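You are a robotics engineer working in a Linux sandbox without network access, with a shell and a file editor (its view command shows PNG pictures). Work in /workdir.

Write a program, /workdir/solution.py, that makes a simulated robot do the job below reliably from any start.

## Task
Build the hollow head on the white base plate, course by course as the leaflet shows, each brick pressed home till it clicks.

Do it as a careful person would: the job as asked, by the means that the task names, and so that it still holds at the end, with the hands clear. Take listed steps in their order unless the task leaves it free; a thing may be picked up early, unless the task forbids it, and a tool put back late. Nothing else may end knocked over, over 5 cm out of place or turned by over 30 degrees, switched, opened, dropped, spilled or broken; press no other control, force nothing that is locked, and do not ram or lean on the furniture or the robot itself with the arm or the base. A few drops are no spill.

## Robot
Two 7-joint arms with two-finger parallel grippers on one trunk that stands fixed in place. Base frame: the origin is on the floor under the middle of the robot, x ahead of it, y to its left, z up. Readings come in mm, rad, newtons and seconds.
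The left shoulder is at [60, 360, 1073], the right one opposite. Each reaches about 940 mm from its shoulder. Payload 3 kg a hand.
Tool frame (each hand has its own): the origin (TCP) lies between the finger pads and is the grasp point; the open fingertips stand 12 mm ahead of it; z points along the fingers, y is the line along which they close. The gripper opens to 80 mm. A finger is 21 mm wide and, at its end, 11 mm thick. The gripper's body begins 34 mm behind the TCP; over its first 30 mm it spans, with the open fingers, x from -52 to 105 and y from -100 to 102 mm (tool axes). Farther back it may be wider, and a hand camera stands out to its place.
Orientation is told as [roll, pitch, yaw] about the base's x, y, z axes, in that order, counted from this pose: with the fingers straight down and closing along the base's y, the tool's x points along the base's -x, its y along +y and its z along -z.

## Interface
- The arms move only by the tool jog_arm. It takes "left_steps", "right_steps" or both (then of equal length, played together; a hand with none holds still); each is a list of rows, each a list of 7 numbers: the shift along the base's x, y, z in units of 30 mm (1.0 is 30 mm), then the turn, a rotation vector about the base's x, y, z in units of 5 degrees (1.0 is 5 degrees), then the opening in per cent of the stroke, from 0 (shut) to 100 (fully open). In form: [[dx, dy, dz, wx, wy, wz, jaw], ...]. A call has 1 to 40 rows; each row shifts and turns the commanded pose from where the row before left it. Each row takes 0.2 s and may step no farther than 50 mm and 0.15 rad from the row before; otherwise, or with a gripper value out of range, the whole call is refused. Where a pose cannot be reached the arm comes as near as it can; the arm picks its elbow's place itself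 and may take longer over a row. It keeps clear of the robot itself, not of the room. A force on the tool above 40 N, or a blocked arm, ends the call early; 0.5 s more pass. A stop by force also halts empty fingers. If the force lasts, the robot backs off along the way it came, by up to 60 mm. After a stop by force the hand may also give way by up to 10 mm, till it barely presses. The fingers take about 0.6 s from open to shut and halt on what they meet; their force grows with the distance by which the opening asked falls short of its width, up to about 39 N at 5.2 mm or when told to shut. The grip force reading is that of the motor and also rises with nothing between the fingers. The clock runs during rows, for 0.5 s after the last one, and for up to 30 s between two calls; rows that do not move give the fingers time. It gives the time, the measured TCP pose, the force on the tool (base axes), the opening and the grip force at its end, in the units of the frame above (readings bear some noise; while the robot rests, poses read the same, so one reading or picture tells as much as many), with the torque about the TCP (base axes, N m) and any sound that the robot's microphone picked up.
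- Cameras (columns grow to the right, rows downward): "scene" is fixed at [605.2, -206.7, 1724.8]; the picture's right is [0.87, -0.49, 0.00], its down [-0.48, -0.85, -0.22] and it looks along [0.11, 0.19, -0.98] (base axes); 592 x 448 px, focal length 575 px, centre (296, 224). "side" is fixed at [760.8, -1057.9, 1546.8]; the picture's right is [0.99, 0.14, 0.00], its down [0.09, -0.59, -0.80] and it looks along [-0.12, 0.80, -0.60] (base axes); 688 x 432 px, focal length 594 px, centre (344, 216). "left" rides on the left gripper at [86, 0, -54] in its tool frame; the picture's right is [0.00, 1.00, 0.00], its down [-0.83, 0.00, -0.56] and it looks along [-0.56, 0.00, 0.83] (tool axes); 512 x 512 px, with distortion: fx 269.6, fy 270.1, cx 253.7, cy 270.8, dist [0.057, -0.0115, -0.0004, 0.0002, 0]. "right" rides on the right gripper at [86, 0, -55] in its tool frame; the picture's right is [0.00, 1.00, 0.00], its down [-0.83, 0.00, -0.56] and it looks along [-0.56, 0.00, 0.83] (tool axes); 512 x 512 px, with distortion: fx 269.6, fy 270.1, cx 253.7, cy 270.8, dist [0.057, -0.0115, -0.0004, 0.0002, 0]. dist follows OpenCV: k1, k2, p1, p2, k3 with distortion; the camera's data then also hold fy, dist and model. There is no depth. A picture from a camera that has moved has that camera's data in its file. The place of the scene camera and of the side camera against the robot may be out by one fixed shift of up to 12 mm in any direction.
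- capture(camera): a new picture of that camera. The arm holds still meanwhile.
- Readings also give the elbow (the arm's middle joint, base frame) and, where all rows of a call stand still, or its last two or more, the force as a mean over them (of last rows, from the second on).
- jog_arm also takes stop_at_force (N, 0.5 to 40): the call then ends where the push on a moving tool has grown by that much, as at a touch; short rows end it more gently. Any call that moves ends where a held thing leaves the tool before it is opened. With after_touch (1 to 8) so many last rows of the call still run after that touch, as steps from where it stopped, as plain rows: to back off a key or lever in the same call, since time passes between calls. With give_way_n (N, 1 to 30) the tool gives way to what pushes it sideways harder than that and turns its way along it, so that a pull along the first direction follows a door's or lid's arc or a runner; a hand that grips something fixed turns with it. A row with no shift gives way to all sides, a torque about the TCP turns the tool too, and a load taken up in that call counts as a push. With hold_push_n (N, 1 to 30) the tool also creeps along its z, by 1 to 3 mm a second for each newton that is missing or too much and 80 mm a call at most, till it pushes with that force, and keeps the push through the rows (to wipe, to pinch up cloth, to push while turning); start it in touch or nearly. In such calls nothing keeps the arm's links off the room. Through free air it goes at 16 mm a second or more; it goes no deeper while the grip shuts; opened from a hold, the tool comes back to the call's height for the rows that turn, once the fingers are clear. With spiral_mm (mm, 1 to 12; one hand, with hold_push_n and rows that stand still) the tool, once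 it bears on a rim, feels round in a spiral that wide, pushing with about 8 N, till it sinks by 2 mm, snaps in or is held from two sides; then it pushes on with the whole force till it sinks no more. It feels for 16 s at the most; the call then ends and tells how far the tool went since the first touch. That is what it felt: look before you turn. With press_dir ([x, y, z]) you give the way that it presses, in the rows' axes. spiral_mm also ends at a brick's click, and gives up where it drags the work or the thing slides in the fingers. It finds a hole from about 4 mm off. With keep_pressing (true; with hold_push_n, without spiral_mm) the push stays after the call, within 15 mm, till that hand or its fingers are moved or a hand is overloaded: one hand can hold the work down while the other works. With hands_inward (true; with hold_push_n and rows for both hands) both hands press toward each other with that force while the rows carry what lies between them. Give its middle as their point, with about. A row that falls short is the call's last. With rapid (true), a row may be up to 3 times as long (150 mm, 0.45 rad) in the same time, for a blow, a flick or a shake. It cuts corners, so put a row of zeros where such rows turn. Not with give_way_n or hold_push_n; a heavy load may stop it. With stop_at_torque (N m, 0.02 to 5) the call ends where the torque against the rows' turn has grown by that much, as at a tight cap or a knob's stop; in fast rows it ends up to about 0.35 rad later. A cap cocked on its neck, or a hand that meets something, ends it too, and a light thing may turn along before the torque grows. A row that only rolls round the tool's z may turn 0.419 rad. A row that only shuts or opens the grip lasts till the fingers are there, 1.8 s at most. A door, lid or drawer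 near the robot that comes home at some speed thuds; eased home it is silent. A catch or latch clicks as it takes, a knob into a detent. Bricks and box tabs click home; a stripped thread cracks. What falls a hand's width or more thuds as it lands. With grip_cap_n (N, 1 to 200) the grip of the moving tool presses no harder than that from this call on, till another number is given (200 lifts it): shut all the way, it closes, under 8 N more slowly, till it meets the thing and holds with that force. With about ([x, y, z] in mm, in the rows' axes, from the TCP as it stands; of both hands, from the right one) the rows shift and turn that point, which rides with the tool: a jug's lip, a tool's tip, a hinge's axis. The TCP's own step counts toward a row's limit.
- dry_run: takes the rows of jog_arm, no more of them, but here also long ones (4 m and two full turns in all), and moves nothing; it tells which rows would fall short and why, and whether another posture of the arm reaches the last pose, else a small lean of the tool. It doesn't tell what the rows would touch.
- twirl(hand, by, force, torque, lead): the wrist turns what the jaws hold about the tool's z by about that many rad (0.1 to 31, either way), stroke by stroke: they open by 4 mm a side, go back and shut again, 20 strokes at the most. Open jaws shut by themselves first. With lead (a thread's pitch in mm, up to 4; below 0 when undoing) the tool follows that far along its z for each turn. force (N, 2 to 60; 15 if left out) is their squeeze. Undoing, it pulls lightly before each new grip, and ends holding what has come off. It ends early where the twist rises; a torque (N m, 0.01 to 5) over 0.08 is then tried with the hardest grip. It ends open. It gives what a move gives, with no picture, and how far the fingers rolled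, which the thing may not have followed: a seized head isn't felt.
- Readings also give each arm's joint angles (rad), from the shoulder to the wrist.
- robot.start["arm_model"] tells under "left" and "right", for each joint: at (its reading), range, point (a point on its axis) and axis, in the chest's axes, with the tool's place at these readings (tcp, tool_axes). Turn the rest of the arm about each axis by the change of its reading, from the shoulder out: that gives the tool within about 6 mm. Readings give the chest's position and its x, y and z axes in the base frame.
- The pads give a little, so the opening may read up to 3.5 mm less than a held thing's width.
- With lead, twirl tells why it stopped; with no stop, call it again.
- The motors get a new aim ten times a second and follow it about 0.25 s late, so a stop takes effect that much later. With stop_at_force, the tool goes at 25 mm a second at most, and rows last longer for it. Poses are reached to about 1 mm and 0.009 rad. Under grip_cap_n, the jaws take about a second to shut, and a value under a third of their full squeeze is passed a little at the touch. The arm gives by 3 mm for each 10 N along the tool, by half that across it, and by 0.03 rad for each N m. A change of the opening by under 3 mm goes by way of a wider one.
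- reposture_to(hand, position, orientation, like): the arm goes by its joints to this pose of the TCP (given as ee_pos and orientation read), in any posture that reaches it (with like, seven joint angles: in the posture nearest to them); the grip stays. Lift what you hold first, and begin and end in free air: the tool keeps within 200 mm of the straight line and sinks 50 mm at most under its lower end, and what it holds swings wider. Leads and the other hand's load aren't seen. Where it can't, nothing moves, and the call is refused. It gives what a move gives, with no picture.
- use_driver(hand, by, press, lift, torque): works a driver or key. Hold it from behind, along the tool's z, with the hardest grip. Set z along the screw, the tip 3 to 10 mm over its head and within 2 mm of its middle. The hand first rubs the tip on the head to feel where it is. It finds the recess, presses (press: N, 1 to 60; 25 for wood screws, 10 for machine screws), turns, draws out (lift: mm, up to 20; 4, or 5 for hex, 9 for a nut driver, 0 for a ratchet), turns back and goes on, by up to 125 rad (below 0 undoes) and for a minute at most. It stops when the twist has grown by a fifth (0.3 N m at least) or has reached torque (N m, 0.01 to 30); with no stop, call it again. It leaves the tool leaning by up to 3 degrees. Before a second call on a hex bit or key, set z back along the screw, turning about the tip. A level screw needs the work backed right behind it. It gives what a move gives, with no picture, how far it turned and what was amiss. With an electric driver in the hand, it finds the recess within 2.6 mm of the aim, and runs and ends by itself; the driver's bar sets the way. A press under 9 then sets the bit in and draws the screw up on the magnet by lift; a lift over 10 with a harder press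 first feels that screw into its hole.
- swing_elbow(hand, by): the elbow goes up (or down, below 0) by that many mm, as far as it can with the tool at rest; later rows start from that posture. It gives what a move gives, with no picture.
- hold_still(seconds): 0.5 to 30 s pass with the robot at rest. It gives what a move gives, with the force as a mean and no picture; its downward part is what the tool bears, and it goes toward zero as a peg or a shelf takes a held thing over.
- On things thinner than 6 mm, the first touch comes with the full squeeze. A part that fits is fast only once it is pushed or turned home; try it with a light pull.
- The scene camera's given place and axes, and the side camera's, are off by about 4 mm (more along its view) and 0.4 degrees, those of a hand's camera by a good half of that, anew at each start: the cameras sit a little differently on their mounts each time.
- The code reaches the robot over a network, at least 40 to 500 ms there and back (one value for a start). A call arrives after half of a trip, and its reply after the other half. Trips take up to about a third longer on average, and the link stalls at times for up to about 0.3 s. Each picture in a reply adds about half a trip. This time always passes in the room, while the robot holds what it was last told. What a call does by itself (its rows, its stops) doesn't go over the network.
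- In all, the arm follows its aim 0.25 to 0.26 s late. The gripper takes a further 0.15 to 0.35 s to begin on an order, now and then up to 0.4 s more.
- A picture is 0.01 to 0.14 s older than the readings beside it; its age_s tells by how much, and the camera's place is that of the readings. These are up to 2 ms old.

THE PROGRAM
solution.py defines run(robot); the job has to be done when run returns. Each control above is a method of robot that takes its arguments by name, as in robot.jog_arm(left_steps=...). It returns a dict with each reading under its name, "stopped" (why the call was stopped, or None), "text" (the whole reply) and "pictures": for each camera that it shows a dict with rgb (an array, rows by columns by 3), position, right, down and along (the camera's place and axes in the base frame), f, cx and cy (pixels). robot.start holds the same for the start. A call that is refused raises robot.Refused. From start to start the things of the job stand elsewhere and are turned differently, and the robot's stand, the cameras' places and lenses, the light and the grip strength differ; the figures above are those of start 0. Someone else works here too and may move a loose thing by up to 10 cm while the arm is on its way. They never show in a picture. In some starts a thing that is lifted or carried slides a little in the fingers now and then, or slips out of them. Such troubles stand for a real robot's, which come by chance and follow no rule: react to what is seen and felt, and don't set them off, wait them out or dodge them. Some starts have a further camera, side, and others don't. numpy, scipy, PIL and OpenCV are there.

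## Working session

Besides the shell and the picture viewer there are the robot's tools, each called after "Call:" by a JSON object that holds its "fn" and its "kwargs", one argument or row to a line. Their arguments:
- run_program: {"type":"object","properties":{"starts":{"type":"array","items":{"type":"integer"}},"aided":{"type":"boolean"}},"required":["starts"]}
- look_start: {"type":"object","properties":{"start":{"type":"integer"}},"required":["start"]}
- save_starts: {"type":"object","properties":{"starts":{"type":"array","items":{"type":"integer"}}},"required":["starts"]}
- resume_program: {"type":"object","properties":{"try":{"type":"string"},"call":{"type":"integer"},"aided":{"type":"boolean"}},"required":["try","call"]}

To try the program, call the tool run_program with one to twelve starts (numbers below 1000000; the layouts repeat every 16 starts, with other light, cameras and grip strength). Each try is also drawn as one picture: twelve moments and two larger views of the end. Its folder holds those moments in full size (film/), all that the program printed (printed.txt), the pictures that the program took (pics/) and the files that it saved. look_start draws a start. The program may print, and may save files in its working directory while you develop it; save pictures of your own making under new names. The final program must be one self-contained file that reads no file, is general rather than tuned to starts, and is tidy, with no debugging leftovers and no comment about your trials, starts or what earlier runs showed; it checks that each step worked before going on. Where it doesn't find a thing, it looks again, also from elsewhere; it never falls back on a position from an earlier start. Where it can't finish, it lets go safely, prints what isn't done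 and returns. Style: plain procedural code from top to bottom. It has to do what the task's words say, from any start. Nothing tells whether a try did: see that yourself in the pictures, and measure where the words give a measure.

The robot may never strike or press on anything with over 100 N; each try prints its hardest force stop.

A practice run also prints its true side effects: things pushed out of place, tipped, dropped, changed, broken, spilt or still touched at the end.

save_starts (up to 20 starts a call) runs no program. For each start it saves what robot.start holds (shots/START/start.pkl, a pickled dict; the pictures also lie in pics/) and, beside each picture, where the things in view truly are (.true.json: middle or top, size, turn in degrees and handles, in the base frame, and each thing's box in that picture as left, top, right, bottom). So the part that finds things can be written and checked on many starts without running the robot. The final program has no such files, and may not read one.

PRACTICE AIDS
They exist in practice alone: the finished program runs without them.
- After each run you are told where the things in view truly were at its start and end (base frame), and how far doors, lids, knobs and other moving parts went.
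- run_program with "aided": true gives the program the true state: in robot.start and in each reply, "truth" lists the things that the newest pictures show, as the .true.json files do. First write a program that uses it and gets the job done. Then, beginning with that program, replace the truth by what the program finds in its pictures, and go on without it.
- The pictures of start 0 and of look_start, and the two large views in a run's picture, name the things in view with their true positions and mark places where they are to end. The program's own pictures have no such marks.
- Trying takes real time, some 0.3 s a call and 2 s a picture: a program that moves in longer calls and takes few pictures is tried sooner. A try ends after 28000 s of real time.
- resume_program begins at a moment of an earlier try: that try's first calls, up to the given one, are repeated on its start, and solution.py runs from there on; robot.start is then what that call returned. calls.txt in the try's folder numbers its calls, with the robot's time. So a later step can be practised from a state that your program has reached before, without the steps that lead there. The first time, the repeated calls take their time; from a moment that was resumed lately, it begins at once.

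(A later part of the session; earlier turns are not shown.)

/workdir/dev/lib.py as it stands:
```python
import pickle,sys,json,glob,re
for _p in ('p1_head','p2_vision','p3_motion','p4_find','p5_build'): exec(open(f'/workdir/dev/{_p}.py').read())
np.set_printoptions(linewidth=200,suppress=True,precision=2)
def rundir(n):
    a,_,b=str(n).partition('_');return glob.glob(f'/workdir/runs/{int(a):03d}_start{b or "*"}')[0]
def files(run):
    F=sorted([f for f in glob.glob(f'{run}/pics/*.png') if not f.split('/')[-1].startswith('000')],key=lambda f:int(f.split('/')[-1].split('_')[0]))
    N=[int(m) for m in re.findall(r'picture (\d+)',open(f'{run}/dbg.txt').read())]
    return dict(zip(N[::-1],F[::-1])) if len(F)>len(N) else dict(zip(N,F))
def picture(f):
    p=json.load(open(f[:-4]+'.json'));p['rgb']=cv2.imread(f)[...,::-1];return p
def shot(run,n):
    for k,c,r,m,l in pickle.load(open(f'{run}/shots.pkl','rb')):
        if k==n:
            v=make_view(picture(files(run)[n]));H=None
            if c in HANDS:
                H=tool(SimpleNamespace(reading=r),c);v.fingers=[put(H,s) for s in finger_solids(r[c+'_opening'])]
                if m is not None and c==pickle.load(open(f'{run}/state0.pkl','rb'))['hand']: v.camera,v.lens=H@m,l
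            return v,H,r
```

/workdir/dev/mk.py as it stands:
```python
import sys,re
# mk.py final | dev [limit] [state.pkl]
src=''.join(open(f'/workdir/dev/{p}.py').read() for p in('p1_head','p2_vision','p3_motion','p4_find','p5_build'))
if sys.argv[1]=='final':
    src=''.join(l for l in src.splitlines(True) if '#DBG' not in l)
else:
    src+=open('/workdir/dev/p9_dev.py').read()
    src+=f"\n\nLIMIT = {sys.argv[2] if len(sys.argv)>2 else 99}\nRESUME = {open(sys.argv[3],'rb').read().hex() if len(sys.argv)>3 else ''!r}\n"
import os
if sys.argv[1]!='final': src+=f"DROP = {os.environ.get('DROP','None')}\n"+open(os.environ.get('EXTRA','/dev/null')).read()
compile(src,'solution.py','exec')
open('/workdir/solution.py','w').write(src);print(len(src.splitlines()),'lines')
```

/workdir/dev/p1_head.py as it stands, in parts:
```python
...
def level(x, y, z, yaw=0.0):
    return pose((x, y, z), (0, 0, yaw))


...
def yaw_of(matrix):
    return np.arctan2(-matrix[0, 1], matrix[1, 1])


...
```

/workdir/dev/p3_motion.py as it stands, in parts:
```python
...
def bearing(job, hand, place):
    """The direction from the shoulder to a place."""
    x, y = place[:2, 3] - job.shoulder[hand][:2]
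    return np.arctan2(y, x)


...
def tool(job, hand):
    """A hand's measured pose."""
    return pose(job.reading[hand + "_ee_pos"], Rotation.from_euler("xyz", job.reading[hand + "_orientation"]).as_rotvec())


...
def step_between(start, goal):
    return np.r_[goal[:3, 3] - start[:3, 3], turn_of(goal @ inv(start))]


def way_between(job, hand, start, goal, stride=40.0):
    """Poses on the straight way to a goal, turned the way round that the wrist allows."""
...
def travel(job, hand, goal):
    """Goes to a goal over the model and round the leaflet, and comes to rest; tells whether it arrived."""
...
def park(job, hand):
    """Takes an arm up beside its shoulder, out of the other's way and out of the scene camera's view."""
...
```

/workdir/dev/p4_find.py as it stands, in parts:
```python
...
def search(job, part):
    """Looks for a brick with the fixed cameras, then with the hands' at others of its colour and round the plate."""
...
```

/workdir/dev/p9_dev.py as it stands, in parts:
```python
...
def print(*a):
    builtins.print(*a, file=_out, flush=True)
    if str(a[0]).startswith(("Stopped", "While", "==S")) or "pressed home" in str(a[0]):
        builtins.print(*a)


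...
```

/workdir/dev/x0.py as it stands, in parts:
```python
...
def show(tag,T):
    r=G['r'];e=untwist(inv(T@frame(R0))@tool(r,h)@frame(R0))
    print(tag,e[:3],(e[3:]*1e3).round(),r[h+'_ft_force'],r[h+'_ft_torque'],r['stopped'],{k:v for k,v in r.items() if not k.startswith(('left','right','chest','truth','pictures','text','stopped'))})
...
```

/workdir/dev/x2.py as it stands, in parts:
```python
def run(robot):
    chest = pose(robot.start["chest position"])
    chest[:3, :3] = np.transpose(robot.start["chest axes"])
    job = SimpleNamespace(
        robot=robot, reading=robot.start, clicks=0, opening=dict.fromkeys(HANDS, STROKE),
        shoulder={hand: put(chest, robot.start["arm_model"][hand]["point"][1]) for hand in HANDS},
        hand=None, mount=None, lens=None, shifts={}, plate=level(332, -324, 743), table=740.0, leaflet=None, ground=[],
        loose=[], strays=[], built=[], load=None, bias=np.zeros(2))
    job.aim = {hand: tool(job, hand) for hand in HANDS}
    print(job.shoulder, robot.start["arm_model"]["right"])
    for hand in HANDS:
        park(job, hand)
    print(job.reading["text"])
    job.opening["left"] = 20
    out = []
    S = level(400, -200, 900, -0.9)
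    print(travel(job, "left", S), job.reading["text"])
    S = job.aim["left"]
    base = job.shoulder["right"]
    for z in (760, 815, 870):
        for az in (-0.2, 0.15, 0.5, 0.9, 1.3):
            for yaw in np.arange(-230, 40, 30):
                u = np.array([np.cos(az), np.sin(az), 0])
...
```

Call:
{"fn": "run_program", "kwargs": {
  "starts": [45],
  "aided": true
}}

```text
start 45: the program ran to its end; ended at 22 s after 140 calls; force stops 0; side effects: none; picture: runs/024_start45/film.png
truly, at the start (base frame, mm): white base plate middle [336.0, -324.0, 742.0], turned 135.0 degrees; black two-by-four brick middle [433.0, -635.0, 746.0], turned -172.0 degrees; yellow two-by-four brick middle [475.0, -113.0, 746.0], turned -11.0 degrees; black two-by-four brick middle [352.0, -564.0, 746.0], turned -46.0 degrees; black two-by-four brick middle [438.0, -572.0, 746.0], turned -40.0 degrees; black two-by-six brick middle [576.0, -191.0, 746.0], turned -30.0 degrees; black two-by-six brick middle [470.0, -392.0, 746.0], turned -77.0 degrees; black two-by-six brick middle [525.0, -84.0, 746.0], turned 113.0 degrees; black two-by-six brick middle [393.0, -507.0, 746.0], turned -51.0 degrees; black two-by-four brick middle [463.0, -527.0, 746.0], turned -171.0 degrees; black two-by-four brick middle [398.0, -197.0, 746.0], turned -66.0 degrees; black two-by-four brick middle [501.0, -172.0, 746.0], turned -79.0 degrees; yellow two-by-two brick middle [295.0, -176.0, 746.0], turned -85.0 degrees; black two-by-two brick middle [351.0, -59.0, 746.0], turned -67.0 degrees; yellow two-by-two brick middle [341.0, -471.0, 746.0], turned 73.0 degrees; black two-by-four brick middle [404.0, -111.0, 746.0], turned -88.0 degrees
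truly, at the end (base frame, mm): white base plate middle [336.0, -324.0, 742.0], turned 135.0 degrees; black two-by-four brick middle [433.0, -635.0, 746.0], turned -172.0 degrees; yellow two-by-four brick middle [475.0, -113.0, 746.0], turned -11.0 degrees; black two-by-four brick middle [352.0, -564.0, 746.0], turned -46.0 degrees; black two-by-four brick middle [438.0, -572.0, 746.0], turned -40.0 degrees; black two-by-six brick middle [576.0, -191.0, 746.0], turned -30.0 degrees; black two-by-six brick middle [470.0, -392.0, 746.0], turned -77.0 degrees; black two-by-six brick middle [525.0, -84.0, 746.0], turned 113.0 degrees; black two-by-six brick middle [393.0, -507.0, 746.0], turned -51.0 degrees; black two-by-four brick middle [463.0, -527.0, 746.0], turned -171.0 degrees; black two-by-four brick middle [398.0, -197.0, 746.0], turned -66.0 degrees; black two-by-four brick middle [501.0, -172.0, 746.0], turned -79.0 degrees; yellow two-by-two brick middle [295.0, -176.0, 746.0], turned -85.0 degrees; black two-by-two brick middle [351.0, -59.0, 746.0], turned -67.0 degrees; yellow two-by-two brick middle [341.0, -471.0, 746.0], turned 73.0 degrees; black two-by-four brick middle [404.0, -111.0, 746.0], turned -88.0 degrees
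```

```bash
cd /workdir/runs/024_start45; head -c 2600 dbg.txt; echo; echo; grep -E "^760 0.15|^815 0.15" dbg.txt | cut -c1-330 | head -12
```

```text
{'left': array([  59.86,  360.02, 1073.2 ]), 'right': array([  60.14, -359.98, 1073.2 ])} {'at': [-0.24086, -0.62448, 0.03194, 2.68885, 0.02129, 1.07722, -0.2255], 'range': [[-2.86234, 2.86234], [-1.72788, 1.72788], [-2.86234, 2.86234], [0.10472, 3.03687], [-2.86234, 2.86234], [-0.57596, 3.12414], [-3.64774, 2.07694]], 'point': [[60.0, -360.0, 0.0], [60.0, -360.0, 0.0], [-119.4, -315.9, 256.3], [-53.9, -329.3, 304.6], [314.3, -411.8, 195.2], [314.3, -411.8, 195.2], [400.0, -431.4, 88.2]], 'axis': [[0.0, 0.0, 1.0], [0.2386, 0.9711, 0.0], [-0.5679, 0.1395, 0.8112], [0.2132, 0.9768, -0.0187], [0.8584, -0.1965, -0.4739], [0.2231, 0.9748, 0.0], [-0.0001, 0.0, -1.0]], 'slides': [False, False, False, False, False, False, False], 'tcp': [400.0, -431.4, -11.8], 'tool_axes': [[-1.0, -0.0005, 0.0001], [-0.0005, 1.0, 0.0], [-0.0001, 0.0, -1.0]]}
   elbow [-136.9, 430.2, 1322.9] [0.159, -0.918, -0.489, 2.651, -0.391, 1.363, -0.07]
   elbow [-116.6, 339.4, 1349.1] [-0.213, -0.819, -0.199, 2.667, -0.152, 1.288, -0.307] [ 0.79 -0.44  1.7   0.    0.    0.  ] les: [-0.241, -0.625, 0.031, 2.69, 0.021, 1.077, -0.225]
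right_elbow: [-49.4, -328.3, 1379.6]
chest position: [0.1, -0.2, 1073.2]
chest axes: [[1.0, 0.0, 0.0], [0.0, 1.0, 0.0002], [0.0, -0.0002, 1.0]]
   elbow [-130.8, -277.8, 1326.8] [-0.595, -0.909, -0.482, 2.641, -0.382, 1.365, -0.826]
   elbow [-32.1, -215.4, 1352.4] [-1.051, -0.803, -0.124, 2.658, -0.093, 1.283, -1.112] [-0.23  1.09 -0.9  -0.    0.   -0.  ] -215.4, 1352.4]
right hand out of reach, approached as far as the arm can: row 1
chest position: [0.2, 0.1, 1073.2]
chest axes: [[1.0, 0.0001, -0.0001], [-0.0001, 1.0, -0.0001], [0.0001, 0.0001, 1.0]]
t: 9.3
left_ee_pos: [338.9, 495.5, 1111.6]
left_orientation: [0.0, 0.0, 0.002]
left_ft_force: [-0.1, 0.1, -0.5]
left_ft_torque: [-0.05, 0.0, -0.01]
left_opening: 80.0
left_grip_force: 0.0
left_joint angles: [-0.211, -0.819, -0.199, 2.667, -0.152, 1.286, -0.304]
left_elbow: [-116.6, 339.4, 1349.1]
right_ee_pos: [172.7, -650.0, 1114.1]
right_orientation: [0.0, -0.001, 0.001]
right_ft_force: [0.8, 0.3, 0.0]
right_ft_torque: [-0.02, 0.04, -0.02]
right_opening: 80.0
right_grip_force: 0.0
right_joint angles: [-1.051, -0.803, -0.124, 2.658, -0.093, 1.283, -1.112]
right_elbow: [-32.1, -215.4, 1352.4]
right hand out of reach, approached as far as the arm can: row 1
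chest position: [0.2, 0.1, 1073.2]
chest axes: [[1.0, 0.0001, -0.0001], [-0.0001, 1.0, -0.0001], [0.0001, 0.0001, 1.0]]
True t: 14.0
left_ee_pos: [401.5, -201.1, 900.0]
left_orientation: [-0.002, 0.0, -0.901]
left_ft_force: [0.0, -0.5, 1.0]
left_mean force: [0

760 0.15 -230 left hand would fall short: row 19, 20, 21, 22, 23, 24, 25, 26, 27, 28, 29, 30, 31 (row 19: the arm would meet the robot's body; short by 9.0 mm and 0.0 rad; no clear posture reaches the last pose from here)
760 0.15 -200 left hand would fall short: row 22, 23, 24, 25, 26, 27, 28, 29, 30, 31 (row 22: the arm would meet the robot's body; short by 6.0 mm and 0.0 rad; no clear posture reaches the last pose from here)
760 0.15 -170 left hand would fall short: row 23, 24, 25, 26, 27, 28, 29, 30, 31 (row 23: the arm would meet the other arm; short by 5.0 mm and 0.0 rad; no clear posture reaches the last pose from here)
760 0.15 -140 left hand would fall short: row 21, 22, 23, 24, 25, 26, 27, 28, 29, 30, 31 (row 21: the arm would meet the robot's body; short by 9.0 mm and 0.0 rad; no clear posture reaches the last pose from here)
760 0.15 -110 left hand would fall short: row 18, 19, 20, 21, 22, 23, 24, 25, 26, 27, 28, 29, 30, 31 (row 18: the arm would meet the robot's body; short by 5.0 mm and 0.0 rad; no clear posture reaches the last pose from here)
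760 0.15 -80 left hand would fall short: row 18, 19, 20, 21, 22, 23, 24, 25, 26, 27, 28, 29, 30, 31 (row 18: the arm would meet the robot's body; short by 10.0 mm and 0.0 rad; no clear posture reaches the last pose from here)
760 0.15 -50 left hand would fall short: row 19, 20, 21, 22, 23, 24, 25, 26, 27, 28, 29, 30, 31 (row 19: the arm would meet the robot's body; short by 9.0 mm and 0.0 rad; no clear posture reaches the last pose from here)
760 0.15 -20 left hand would fall short: row 19, 20, 21, 22, 23, 24, 25, 26, 27, 28, 29, 30, 31 (row 19: the arm would meet the robot's body; short by 5.0 mm and 0.0 rad; no clear posture reaches the last pose from here)
760 0.15 10 left hand would fall short: row 18, 19, 20, 21, 22, 23, 24, 25, 26, 27, 28, 29, 30, 31 (row 18: the arm would meet the robot's body; short by 10.0 mm and 0.0 rad; no clear posture reaches the last pose from here)
815 0.15 -230 left hand would fall short: row 19, 20, 21, 22, 23, 24, 25, 26, 27, 28, 29, 30, 31 (row 19: the arm would meet the other arm; short by 10.0 mm and 0.0 rad; no clear posture reaches the last pose from here)
815 0.15 -200 left hand would fall short: row 19, 20, 21, 22, 23, 24, 25, 26, 27, 28, 29, 30, 31 (row 19: the arm would meet the other arm; short by 10.0 mm and 0.0 rad; no clear posture reaches the last pose from here)
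815 0.15 -170 left hand would fall short: row 19, 20, 21, 22, 23, 24, 25, 26, 27, 28, 29, 30, 31 (row 19: the arm would meet the other arm; short by 11.0 mm and 0.0 rad; no clear posture reaches the last pose from here)
```

```bash
cd /workdir/runs/024_start45; python3 - <<'E'
import pickle,re,collections
out,sh=pickle.load(open('probe.pkl','rb'))
T=collections.defaultdict(list)
for z,az,yaw,t in out:
    m=re.search(r'\(row (\d+): (.*?); short by ([\d.]+)',t)
    if m:
        r=360-10*(int(m[1])-2)+float(m[3]);w='B' if 'body' in m[2] else 'A' if 'other arm' in m[2] else 'j' if 'joint' in m[2] else '?'
        T[z,az].append(f'{r:4.0f}{w}')
    else: T[z,az].append(t[:40])
print(' '*12,*[f'{y:5d}' for y in range(-230,40,30)])
for k,v in T.items(): print(f'{k[0]} {k[1]:5.2f}:  ',*v)
print({re.search(r'\(row (\d+): (.*?);',t)[2] for *_,t in out if '(row' in t})
E
cd ../../dev; python3 - <<'E'
exec(open('lib.py').read())
run=rundir('23_45')
for k,c,r,m,l in pickle.load(open(f'{run}/shots.pkl','rb')):
    if 165<k<215 and c=='left': print(k,r['left_ee_pos'],np.degrees(r['left_orientation'][2]).round(),r['left_elbow'],r['left_joint angles'],r['right_ee_pos'],r['right_elbow'])
E
```

```text
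              -230  -200  -170  -140  -110   -80   -50   -20    10
760 -0.20:    435?  436?  437?  437?  436?  436?  435?  435?  435?
760  0.15:    199B  166B  155A  179B  205B  210B  199B  195B  210B
760  0.50:    209B  189B  170A  171A  189B  209B  209B  191B  208B
760  0.90:    208B  209B  184B  170A  171A  194B  210B  209B  186B
760  1.30:    198B  208B  207B  178B  158A  171B  199B  212B  208B
815 -0.20:    435?  436?  437?  437?  436?  436?  435?  435?  435?
815  0.15:    200A  200A  201A  200A  200A  200A  200A  200A  200A
815  0.50:    200A  195A  195A  195A  195A  200A  199A  195A  196A
815  0.90:    198A  200A  195A  195A  195A  194A  199A  200A  195A
815  1.30:    187B  196B  198B  178A  177A  178A  188B  195B  198B
870 -0.20:    435?  436?  437?  437?  436?  436?  435?  435?  435?
870  0.15:    230A  230A  230A  230A  230A  230A  230A  230A  230A
870  0.50:    196A  197A  198A  198A  197A  196A  198A  200A  209A
870  0.90:    196A  196A  196A  196A  195A  195A  195A  195A  195A
870  1.30:    177A  179A  177A  178A  177A  178A  178A  178A  177A
{'the arm would meet the other arm', "the arm would meet the robot's body", 'the arm is stretched'}
179 [403.3, -238.8, 816.9] -53.0 [107.8, 72.3, 1221.2] [-1.574, -0.892, 2.515, 1.588, 0.644, 0.876, -0.241] [172.2, -648.0, 1113.5] [-53.8, -225.1, 1348.3]
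187 [367.4, -365.5, 815.1] -46.0 [158.0, 51.8, 1123.8] [-1.801, -1.168, 2.812, 0.915, 0.342, 1.1, 0.237] [172.2, -648.0, 1113.5] [-53.8, -225.1, 1348.3]
191 [379.8, -320.4, 815.4] -46.0 [140.4, 61.4, 1173.2] [-1.724, -1.016, 2.721, 1.236, 0.435, 0.974, 0.127] [172.5, -647.8, 1113.5] [-53.8, -225.1, 1348.3]
199 [387.1, -235.2, 815.1] -42.0 [89.1, 71.5, 1220.5] [-1.489, -0.901, 2.445, 1.634, 0.71, 0.88, -0.058] [172.3, -647.9, 1113.5] [-53.8, -225.1, 1348.3]
205 [365.7, -360.3, 814.6] -46.0 [158.9, 54.5, 1133.8] [-1.799, -1.133, 2.831, 0.977, 0.319, 1.07, 0.244] [172.3, -648.0, 1113.5] [-53.8, -225.1, 1348.3]
209 [377.6, -320.6, 813.4] -46.0 [139.8, 60.3, 1176.6] [-1.726, -1.021, 2.724, 1.23, 0.436, 0.981, 0.127] [172.5, -647.8, 1113.5] [-53.8, -225.1, 1348.3]
```

```bash
cd /workdir/dev; python3 - <<'E'
s=open('x2.py').read()
i=s.index('    out = []')
s=s[:i]+'''    def show(tag):
        r = job.reading
        print(tag, r["left_ee_pos"], r["left_elbow"], r["left_joint angles"], r["stopped"], re.findall("out of reach.*", r["text"]))
    def dry(goal):
        poses = way_between(job, "left", job.aim["left"], goal, 15)
        steps = [step_between(*p) for p in zip([job.aim["left"]] + poses, poses)]
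        rows = [[*s[:3] / 30, *np.degrees(s[3:]) / 5, 25] for s in steps]
        print("dry", robot.dry_run(left_steps=np.array(rows).tolist())["text"][:500])
    def go(goal):
        print("go", goal[:3, 3], travel(job, "left", goal)); show("  ")
    def repost(place, like):
        try:
            job.reading = robot.reposture_to(hand="left", position=place[:3, 3].tolist(), orientation=[0, 0, float(yaw_of(place))], like=like)
            job.aim["left"] = tool(job, "left"); show("reposture"); print(job.reading["t"])
        except robot.Refused as e:
            print("refused", e)
    y = np.radians(-46)
    A, B = level(367, -365, 815, y), level(355, -311, 815, y)
    go(level(403, -239, 817, y)); go(A); dry(B); go(B); go(level(305, -324, 815, y))
    b = bearing(job, "left", A)
    U = level(*job.shoulder["left"] + (620 * np.cos(b), 620 * np.sin(b), 40), y)
    go(U)
    q = job.reading["left_joint angles"]
    repost(U, [b - 0.4, -0.25, 2.7, *q[3:]] if abs(q[2]) < 1.6 else [b, 0.25, 0, *q[3:]])
    go(level(403, -239, 817, y)); go(A); dry(B); go(B)
    job.reading = robot.swing_elbow(hand="left", by=300); show("swing"); job.aim["left"] = tool(job, "left")
    dry(B); go(B); go(level(305, -324, 815, y))
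    go(U)
    q = job.reading["left_joint angles"]
    repost(U, [b - 0.4, -0.25, 2.7, *q[3:]] if abs(q[2]) < 1.6 else [b, 0.25, 0, *q[3:]])
    go(level(403, -239, 817, y)); go(A); dry(B); go(B); go(level(305, -324, 815, y))
    park(job, "left"); show("parked")
    go(level(403, -239, 817, y)); go(A); dry(B); go(B)
'''
s=s.replace('''    print(job.shoulder, robot.start["arm_model"]["right"])\n''','').replace('''    print(job.reading["text"])\n''','')
open('x3.py','w').write(s)
E
EXTRA=x3.py python3 mk.py dev
```

```text
1519 lines
```

Call:
{"fn": "run_program", "kwargs": {
  "starts": [45],
  "aided": true
}}

```text
start 45: the program ran to its end; ended at 59 s after 32 calls; force stops 0; side effects: none; picture: runs/025_start45/film.png
truly, at the start (base frame, mm): white base plate middle [336.0, -324.0, 742.0], turned 135.0 degrees; black two-by-four brick middle [433.0, -635.0, 746.0], turned -172.0 degrees; yellow two-by-four brick middle [475.0, -113.0, 746.0], turned -11.0 degrees; black two-by-four brick middle [352.0, -564.0, 746.0], turned -46.0 degrees; black two-by-four brick middle [438.0, -572.0, 746.0], turned -40.0 degrees; black two-by-six brick middle [576.0, -191.0, 746.0], turned -30.0 degrees; black two-by-six brick middle [470.0, -392.0, 746.0], turned -77.0 degrees; black two-by-six brick middle [525.0, -84.0, 746.0], turned 113.0 degrees; black two-by-six brick middle [393.0, -507.0, 746.0], turned -51.0 degrees; black two-by-four brick middle [463.0, -527.0, 746.0], turned -171.0 degrees; black two-by-four brick middle [398.0, -197.0, 746.0], turned -66.0 degrees; black two-by-four brick middle [501.0, -172.0, 746.0], turned -79.0 degrees; yellow two-by-two brick middle [295.0, -176.0, 746.0], turned -85.0 degrees; black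 two-by-two brick middle [351.0, -59.0, 746.0], turned -67.0 degrees; yellow two-by-two brick middle [341.0, -471.0, 746.0], turned 73.0 degrees; black two-by-four brick middle [404.0, -111.0, 746.0], turned -88.0 degrees
truly, at the end (base frame, mm): white base plate middle [336.0, -324.0, 742.0], turned 135.0 degrees; black two-by-four brick middle [433.0, -635.0, 746.0], turned -172.0 degrees; yellow two-by-four brick middle [475.0, -113.0, 746.0], turned -11.0 degrees; black two-by-four brick middle [352.0, -564.0, 746.0], turned -46.0 degrees; black two-by-four brick middle [438.0, -572.0, 746.0], turned -40.0 degrees; black two-by-six brick middle [576.0, -191.0, 746.0], turned -30.0 degrees; black two-by-six brick middle [470.0, -392.0, 746.0], turned -77.0 degrees; black two-by-six brick middle [525.0, -84.0, 746.0], turned 113.0 degrees; black two-by-six brick middle [393.0, -507.0, 746.0], turned -51.0 degrees; black two-by-four brick middle [463.0, -527.0, 746.0], turned -171.0 degrees; black two-by-four brick middle [398.0, -197.0, 746.0], turned -66.0 degrees; black two-by-four brick middle [501.0, -172.0, 746.0], turned -79.0 degrees; yellow two-by-two brick middle [295.0, -176.0, 746.0], turned -85.0 degrees; black two-by-two brick middle [351.0, -59.0, 746.0], turned -67.0 degrees; yellow two-by-two brick middle [341.0, -471.0, 746.0], turned 73.0 degrees; black two-by-four brick middle [404.0, -111.0, 746.0], turned -88.0 degrees
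```

```bash
cd /workdir/runs/025_start45; grep -vE "chest|^right" dbg.txt | cut -c1-330
```

```text
   elbow [-136.9, 430.2, 1322.9] [0.159, -0.918, -0.489, 2.651, -0.391, 1.363, -0.07]
   elbow [-116.6, 339.4, 1349.1] [-0.213, -0.819, -0.199, 2.667, -0.152, 1.288, -0.307] [ 0.79 -0.44  1.7   0.    0.    0.  ] les: [-0.241, -0.625, 0.031, 2.69, 0.021, 1.077, -0.225]
   elbow [-129.3, -276.5, 1326.7] [-0.595, -0.909, -0.483, 2.642, -0.384, 1.365, -0.824]
   elbow [-31.8, -218.2, 1350.7] [-1.054, -0.803, -0.12, 2.66, -0.091, 1.283, -1.114] [-0.23  1.29 -0.8  -0.    0.   -0.  ] -218.2, 1350.7]
go [ 403. -239.  817.] True
   [403.3, -238.9, 817.3] [258.3, 154.7, 1232.5] [0.695, 0.817, 0.419, 1.606, -0.422, 0.808, 0.487] None []
go [ 367. -365.  815.] True
   [367.0, -364.2, 816.3] [215.0, 79.2, 1124.5] [0.967, 1.171, 0.389, 0.923, -0.401, 1.108, 0.508] None []
dry every row is in reach
go [ 355. -311.  815.] True
   [354.5, -309.9, 815.4] [234.5, 116.5, 1197.3] [0.84, 0.948, 0.426, 1.372, -0.438, 0.915, 0.572] None []
go [ 305. -324.  815.] True
   [305.7, -322.5, 817.2] [257.6, 122.9, 1179.3] [0.693, 1.044, 0.737, 1.386, -0.761, 1.004, 0.789] None []
go [ 301.7  -210.86 1113.2 ] True
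   [301.4, -211.3, 1111.1] [199.4, 258.0, 1350.3] [0.18, 0.41, 1.164, 1.698, -0.393, 1.292, 0.62] None []
reposture [301.4, -210.6, 1112.9] [49.6, 193.1, 1356.1] [-1.033, -0.363, 2.058, 1.7, 0.333, 1.283, 0.15] None []
24.6
go [ 403. -239.  817.] True
   [402.8, -240.4, 816.6] [93.7, 64.8, 1206.9] [-1.492, -0.951, 2.403, 1.571, 0.757, 0.923, -0.161] None []
   ! reach out of reach, approached as far as the arm can: row 4 (row 4: the arm would meet the other arm; short by 22.0 mm and 0.0 rad)
   short [ -6.5 -21.9  -1.   -0.    0.    0. ]
go [ 367. -365.  815.] False
   [373.5, -343.1, 816.0] [157.6, 60.7, 1156.7] [-1.803, -1.068, 2.836, 1.093, 0.311, 1.025, 0.218] None ['out of reach, approached as far as the arm can: row 4 (row 4: the arm would meet the other arm; short by 22.0 mm and 0.0 rad)']
dry left hand would fall short: row 1, 2, 3 (row 1: the arm would meet the other arm; short by 12.0 mm and 0.0 rad; another posture of the arm reaches the last pose)
   ! reach out of reach, approached as far as the arm can: row 1 (row 1: the arm would meet the other arm; short by 37.0 mm and 0.0 rad)
   short [-18.3  33.2  -0.9   0.    0.    0. ]
go [ 355. -311.  815.] False
   [373.3, -344.2, 815.9] [158.4, 61.5, 1156.7] [-1.803, -1.072, 2.836, 1.089, 0.312, 1.025, 0.218] None ['out of reach, approached as far as the arm can: row 1 (row 1: the arm would meet the other arm; short by 37.0 mm and 0.0 rad)']
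swing [373.3, -344.2, 816.1] [158.4, 61.5, 1156.7] [-1.803, -1.07, 2.836, 1.089, 0.312, 1.025, 0.218] None ['out of reach, approached as far as the arm can: row 1']
dry left hand would fall short: row 1, 2, 3 (row 1: the arm would meet the other arm; short by 12.0 mm and 0.0 rad; another posture of the arm reaches the last pose)
   ! reach out of reach, approached as far as the arm can: row 1 (row 1: the arm would meet the other arm; short by 37.0 mm and 0.0 rad)
   short [-18.3  33.2  -1.    0.    0.    0. ]
go [ 355. -311.  815.] False
   [373.3, -344.2, 816.0] [158.4, 61.5, 1156.7] [-1.803, -1.072, 2.836, 1.089, 0.312, 1.025, 0.218] None ['out of reach, approached as far as the arm can: row 1 (row 1: the arm would meet the other arm; short by 37.0 mm and 0.0 rad)']
   ! reach out of reach, approached as far as the arm can: row 1 (row 1: the arm would meet the other arm; short by 37.0 mm and 0.0 rad)
   short [-68.3  20.2  -1.    0.    0.    0. ]
go [ 305. -324.  815.] False
   [373.3, -344.2, 816.0] [158.4, 61.5, 1156.7] [-1.803, -1.07, 2.836, 1.089, 0.312, 1.025, 0.218] None ['out of reach, approached as far as the arm can: row 1 (row 1: the arm would meet the other arm; short by 37.0 mm and 0.0 rad)']
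   ! reach out of reach, approached as far as the arm can: row 1 (row 1: the arm would meet the other arm; short by 37.0 mm and 0.0 rad)
   short [-71.6  133.34 297.2    0.     0.     0.  ]
go [ 301.7  -210.86 1113.2 ] False
   [373.3, -344.2, 816.0] [158.4, 61.5, 1156.7] [-1.803, -1.07, 2.836, 1.089, 0.312, 1.025, 0.218] None ['out of reach, approached as far as the arm can: row 1 (row 1: the arm would meet the other arm; short by 37.0 mm and 0.0 rad)']
reposture [301.5, -210.9, 1113.1] [207.1, 259.9, 1343.5] [0.15, 0.442, 1.213, 1.693, -0.428, 1.309, 0.641] None []
37.3
go [ 403. -239.  817.] True
   [405.2, -238.1, 816.2] [301.0, 184.1, 1202.3] [0.428, 0.97, 0.773, 1.569, -0.792, 0.944, 0.672] None []
go [ 367. -365.  815.] True
   [368.5, -364.0, 815.1] [237.2, 89.5, 1108.7] [0.824, 1.276, 0.73, 0.88, -0.752, 1.201, 0.611] None []
dry every row is in reach
go [ 355. -311.  815.] True
   [355.9, -309.4, 816.3] [275.8, 133.2, 1169.1] [0.616, 1.087, 0.777, 1.335, -0.799, 1.044, 0.728] None []
go [ 305. -324.  815.] True
   [305.4, -324.1, 814.6] [262.3, 122.5, 1169.8] [0.679, 1.072, 0.771, 1.368, -0.796, 1.026, 0.806] None []
   elbow [-101.3, 622.2, 1188.3] [-2.321, 1.382, 2.321, 2.574, -0.82, 1.773, 0.415]
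   elbow [-138.6, 468.0, 1309.9] [-2.857, 0.97, 2.566, 2.635, -0.469, 1.412, 0.017] [-0.21 -0.24 -0.4   0.    0.   -0.  ] s: [-1.051, -0.803, -0.124, 2.66, -0.093, 1.283, -1.112]
parked [339.2, 495.1, 1113.6] [-138.6, 468.0, 1309.9] [-2.857, 0.97, 2.566, 2.635, -0.469, 1.412, 0.017] None ['out of reach, approached as far as the arm can: row 1']
go [ 403. -239.  817.] True
   [402.4, -237.9, 818.0] [109.5, 73.1, 1217.7] [-1.567, -0.89, 2.506, 1.592, 0.648, 0.88, -0.105] None []
   ! reach out of reach, approached as far as the arm can: row 4 (row 4: the arm would meet the other arm; short by 22.0 mm and 0.0 rad)
   short [ -6.3  -20.7   -1.8   -0.    -0.    -0.01]
go [ 367. -365.  815.] False
   [373.3, -344.3, 816.8] [144.3, 52.0, 1150.8] [-1.745, -1.093, 2.733, 1.08, 0.422, 1.047, 0.183] None ['out of reach, approached as far as the arm can: row 4 (row 4: the arm would meet the other arm; short by 22.0 mm and 0.0 rad)']
dry left hand would fall short: row 1, 2, 3 (row 1: the arm would meet the other arm; short by 13.0 mm and 0.0 rad; another posture of the arm reaches the last pose)
   ! reach out of reach, approached as far as the arm can: row 1 (row 1: the arm would meet the other arm; short by 36.0 mm and 0.0 rad)
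   short [-18.4   33.1   -1.9    0.    -0.    -0.01]
go [ 355. -311.  815.] False
   [373.4, -344.1, 816.9] [146.9, 57.8, 1151.2] [-1.745, -1.091, 2.733, 1.084, 0.424, 1.044, 0.182] None ['out of reach, approached as far as the arm can: row 1 (row 1: the arm would meet the other arm; short by 36.0 mm and 0.0 rad)']
```

```bash
cd /workdir/runs; awk '/== part 2 /,/stray 103/' 023_start25/dbg.txt | grep -vE "^   plate|elbow|chest" | cut -c1-170 | head -30; echo 34;  awk '/== part 6 /,/ZZ/' 023_start34/dbg.txt | grep -vE "^   plate|elbow|chest|settled|picture" | cut -c1-150 | head -50; cd ../dev;  python3 w5.py 23_23:631 23_23:652 23_20:69 23_25:103 23_34:259 pic W=110 >/dev/null
```

```text
== part 2 black 4 call 73 t 125.9 loose 14 14:28:53
  picture 75 left
  seen black 4 [599.27  45.33] 153.0 0.99
   detour 70 0 0
   short [ 0.88 -4.38  0.63  0.   -0.   -0.  ]
   settled 2 [-0.12 -0.78  0.03] [ 0.5  -0.25 -2.04]
  gripped left 49.799999999999955 30.6 36.5 [  0.05   0.24 -17.28] 0.0
  put down at [786.71 100.04 756.9 ]
   short [-2.79 -4.66 -0.7   0.    0.   -0.  ]
   short [-1.89 -3.56 -0.5   0.    0.01 -0.  ]
  picture 86 left
  seen black 4 [787.42  99.89] 162.0 0.66
   ! stopped in row 13 (left hand): the force on the tool changed by as much as was asked; the commanded pose now lies on the row's line, as far along as the tool got Non
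  picture 91 left
  picture 93 left
  picture 95 left
  picture 97 left
  picture 99 left
  picture 101 left
  picture 103 left
  stray 103 black 4 [787.42  99.89] views [91, 93, 95, 97, 99, 101, 103] truth [([796.0, 129.0, 746.0], 32.0, -140.0, 0), ([788.0, 100.0, 746.0], 32.0, 163.0, 0)]
34
== part 6 black 6 call 228 t 400.9 loose 11 14:36:13
   short [-1.28 -2.42  5.34 -0.   -0.    0.  ]
  seen black 6 [667.99 350.9 ] 160.5 0.34
  gripped left 34.0 14.4 42.2 [  7.28  -0.38 -15.14] 0
  plate [679.86 108.26] -43.33 end 0.4599999999999973
   ! dev drop None
  lost it [663.4 128.  814.5]
  stray 259 black 6 [663.4 128. ] views [247, 249, 251, 253, 255, 257, 259] truth [([670.0, 134.0, 760.0], 48.0, -133.0, 1)]
  stray fit [670.22 132.56 759.44] [ 2.05  5.53 51.39] cover 180.80065557223992 gap -0.05663564263731935
  gripped left 23.354938250896453 16.2 41.9 [ 26.23  -0.34 -14.12] 0.0
  put down at [658.18 117.54 775.24]
  seen black 6 [680.74 -67.2 ] 123.0 0.35
  gripped left 34.0 14.4 41.9 [  8.01   0.31 -15.74] 0
search plate (array([685.  , 106.  , 742.94]), np.float64(136.0))
  plate [686.52 103.97] -42.63 end 0.4599999999999973
    off [1.22 0.94 4.66] [-2.56 -0.68 -9.83] [-1.   -0.31  5.53] [686.02 104.91]
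  plate [685.79 105.01] -42.48 end -0.020000000000003126
    off [ 1.29 -0.31  4.63] [ 1.22 -2.1   4.57] [-0.39  0.95  4.66] [684.4  106.66]
  put down at [676.39 -60.49 755.24]
  seen black 6 [679.39 -66.3 ] 123.0 0.5
  gripped left 34.0 14.5 41.7 [  8.82   0.06 -15.76] 0
  plate [684.66 106.72] -42.86 end 0.5799999999999974
    off [1.33 0.69 4.61] [-0.14 -2.18 -4.  ] [-1.52  0.7   6.34] [683.29 108.21]
  plate [682.93 107.92] -42.9 end -0.020000000000003126
    off [1.38 0.7  4.74] [-1.2  -3.45 -5.43] [ 0.23 -0.85  3.1 ] [682.22 109.35]
  put down at [675.03 -59.59 755.24]
  seen black 6 [681.23 -67.02] 123.0 0.37
  gripped left 34.0 14.7 41.4 [  8.68  -0.46 -16.58] 0
  plate [682.46 109.32] -42.88 end 0.2199999999999971
    off [ 3.47 -0.12  3.84] [-1.7   0.69 -4.29] [-0.67 -0.03  4.06] [680.34 111.26]
  plate [680.21 111.3 ] -43.06 end -0.06000000000000316
    off [ 3.89 -0.12  3.86] [ 1.44 -1.68 -1.97] [-1.14  0.13  4.16] [677.85 112.97]
  put down at [676.87 -60.31 755.24]
  seen black 6 [681.06 -65.01] 123.0 0.4
  gripped left 34.0 14.5 42.3 [  8.64  -0.11 -15.88] 0
  plate [677.46 113.15] -43.24 end 0.2599999999999971
   short [ 2.95 -2.6  -1.26 -0.   -0.    0.01]
   ! stopped in row 9 (left hand): the force on the tool changed by as much as was asked; the commanded pose now lies on the row's line, as far along 
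  plate [678.91 112.58] -43.08 end -0.020000000000003126
    off [ 2.58 -0.12  4.5 ] [-0.95 -1.95  0.5 ] [-0.11 -0.58  5.61] [677.6  113.44]
  put down at [676.7  -58.3  755.24]
  seen black 6 [681.83 -64.96] 123.0 0.34
  gripped left 34.0 14.5 41.8 [  7.74   0.16 -15.27] 0
  plate [677.55 113.49] -43.4 end 0.37999999999999723
    off [1.73 0.82 4.99] [-0.63 -2.88 -2.24] [-1.52 -0.22  9.05] [677.53 113.63]
  plate [677.65 113.4 ] -43.07 end -0.06000000000000316
    off [ 1.2  -0.25  5.03] [-2.46 -1.63 -2.84] [-0.72 -0.24  9.03] [676.24 114.88]
  put down at [677.47 -58.25 755.24]
Stopped: a black 2 x 6 brick would not click.
left 162 [1.68 2.78 3.93] [ 0.42 -0.23 -0.01]
```

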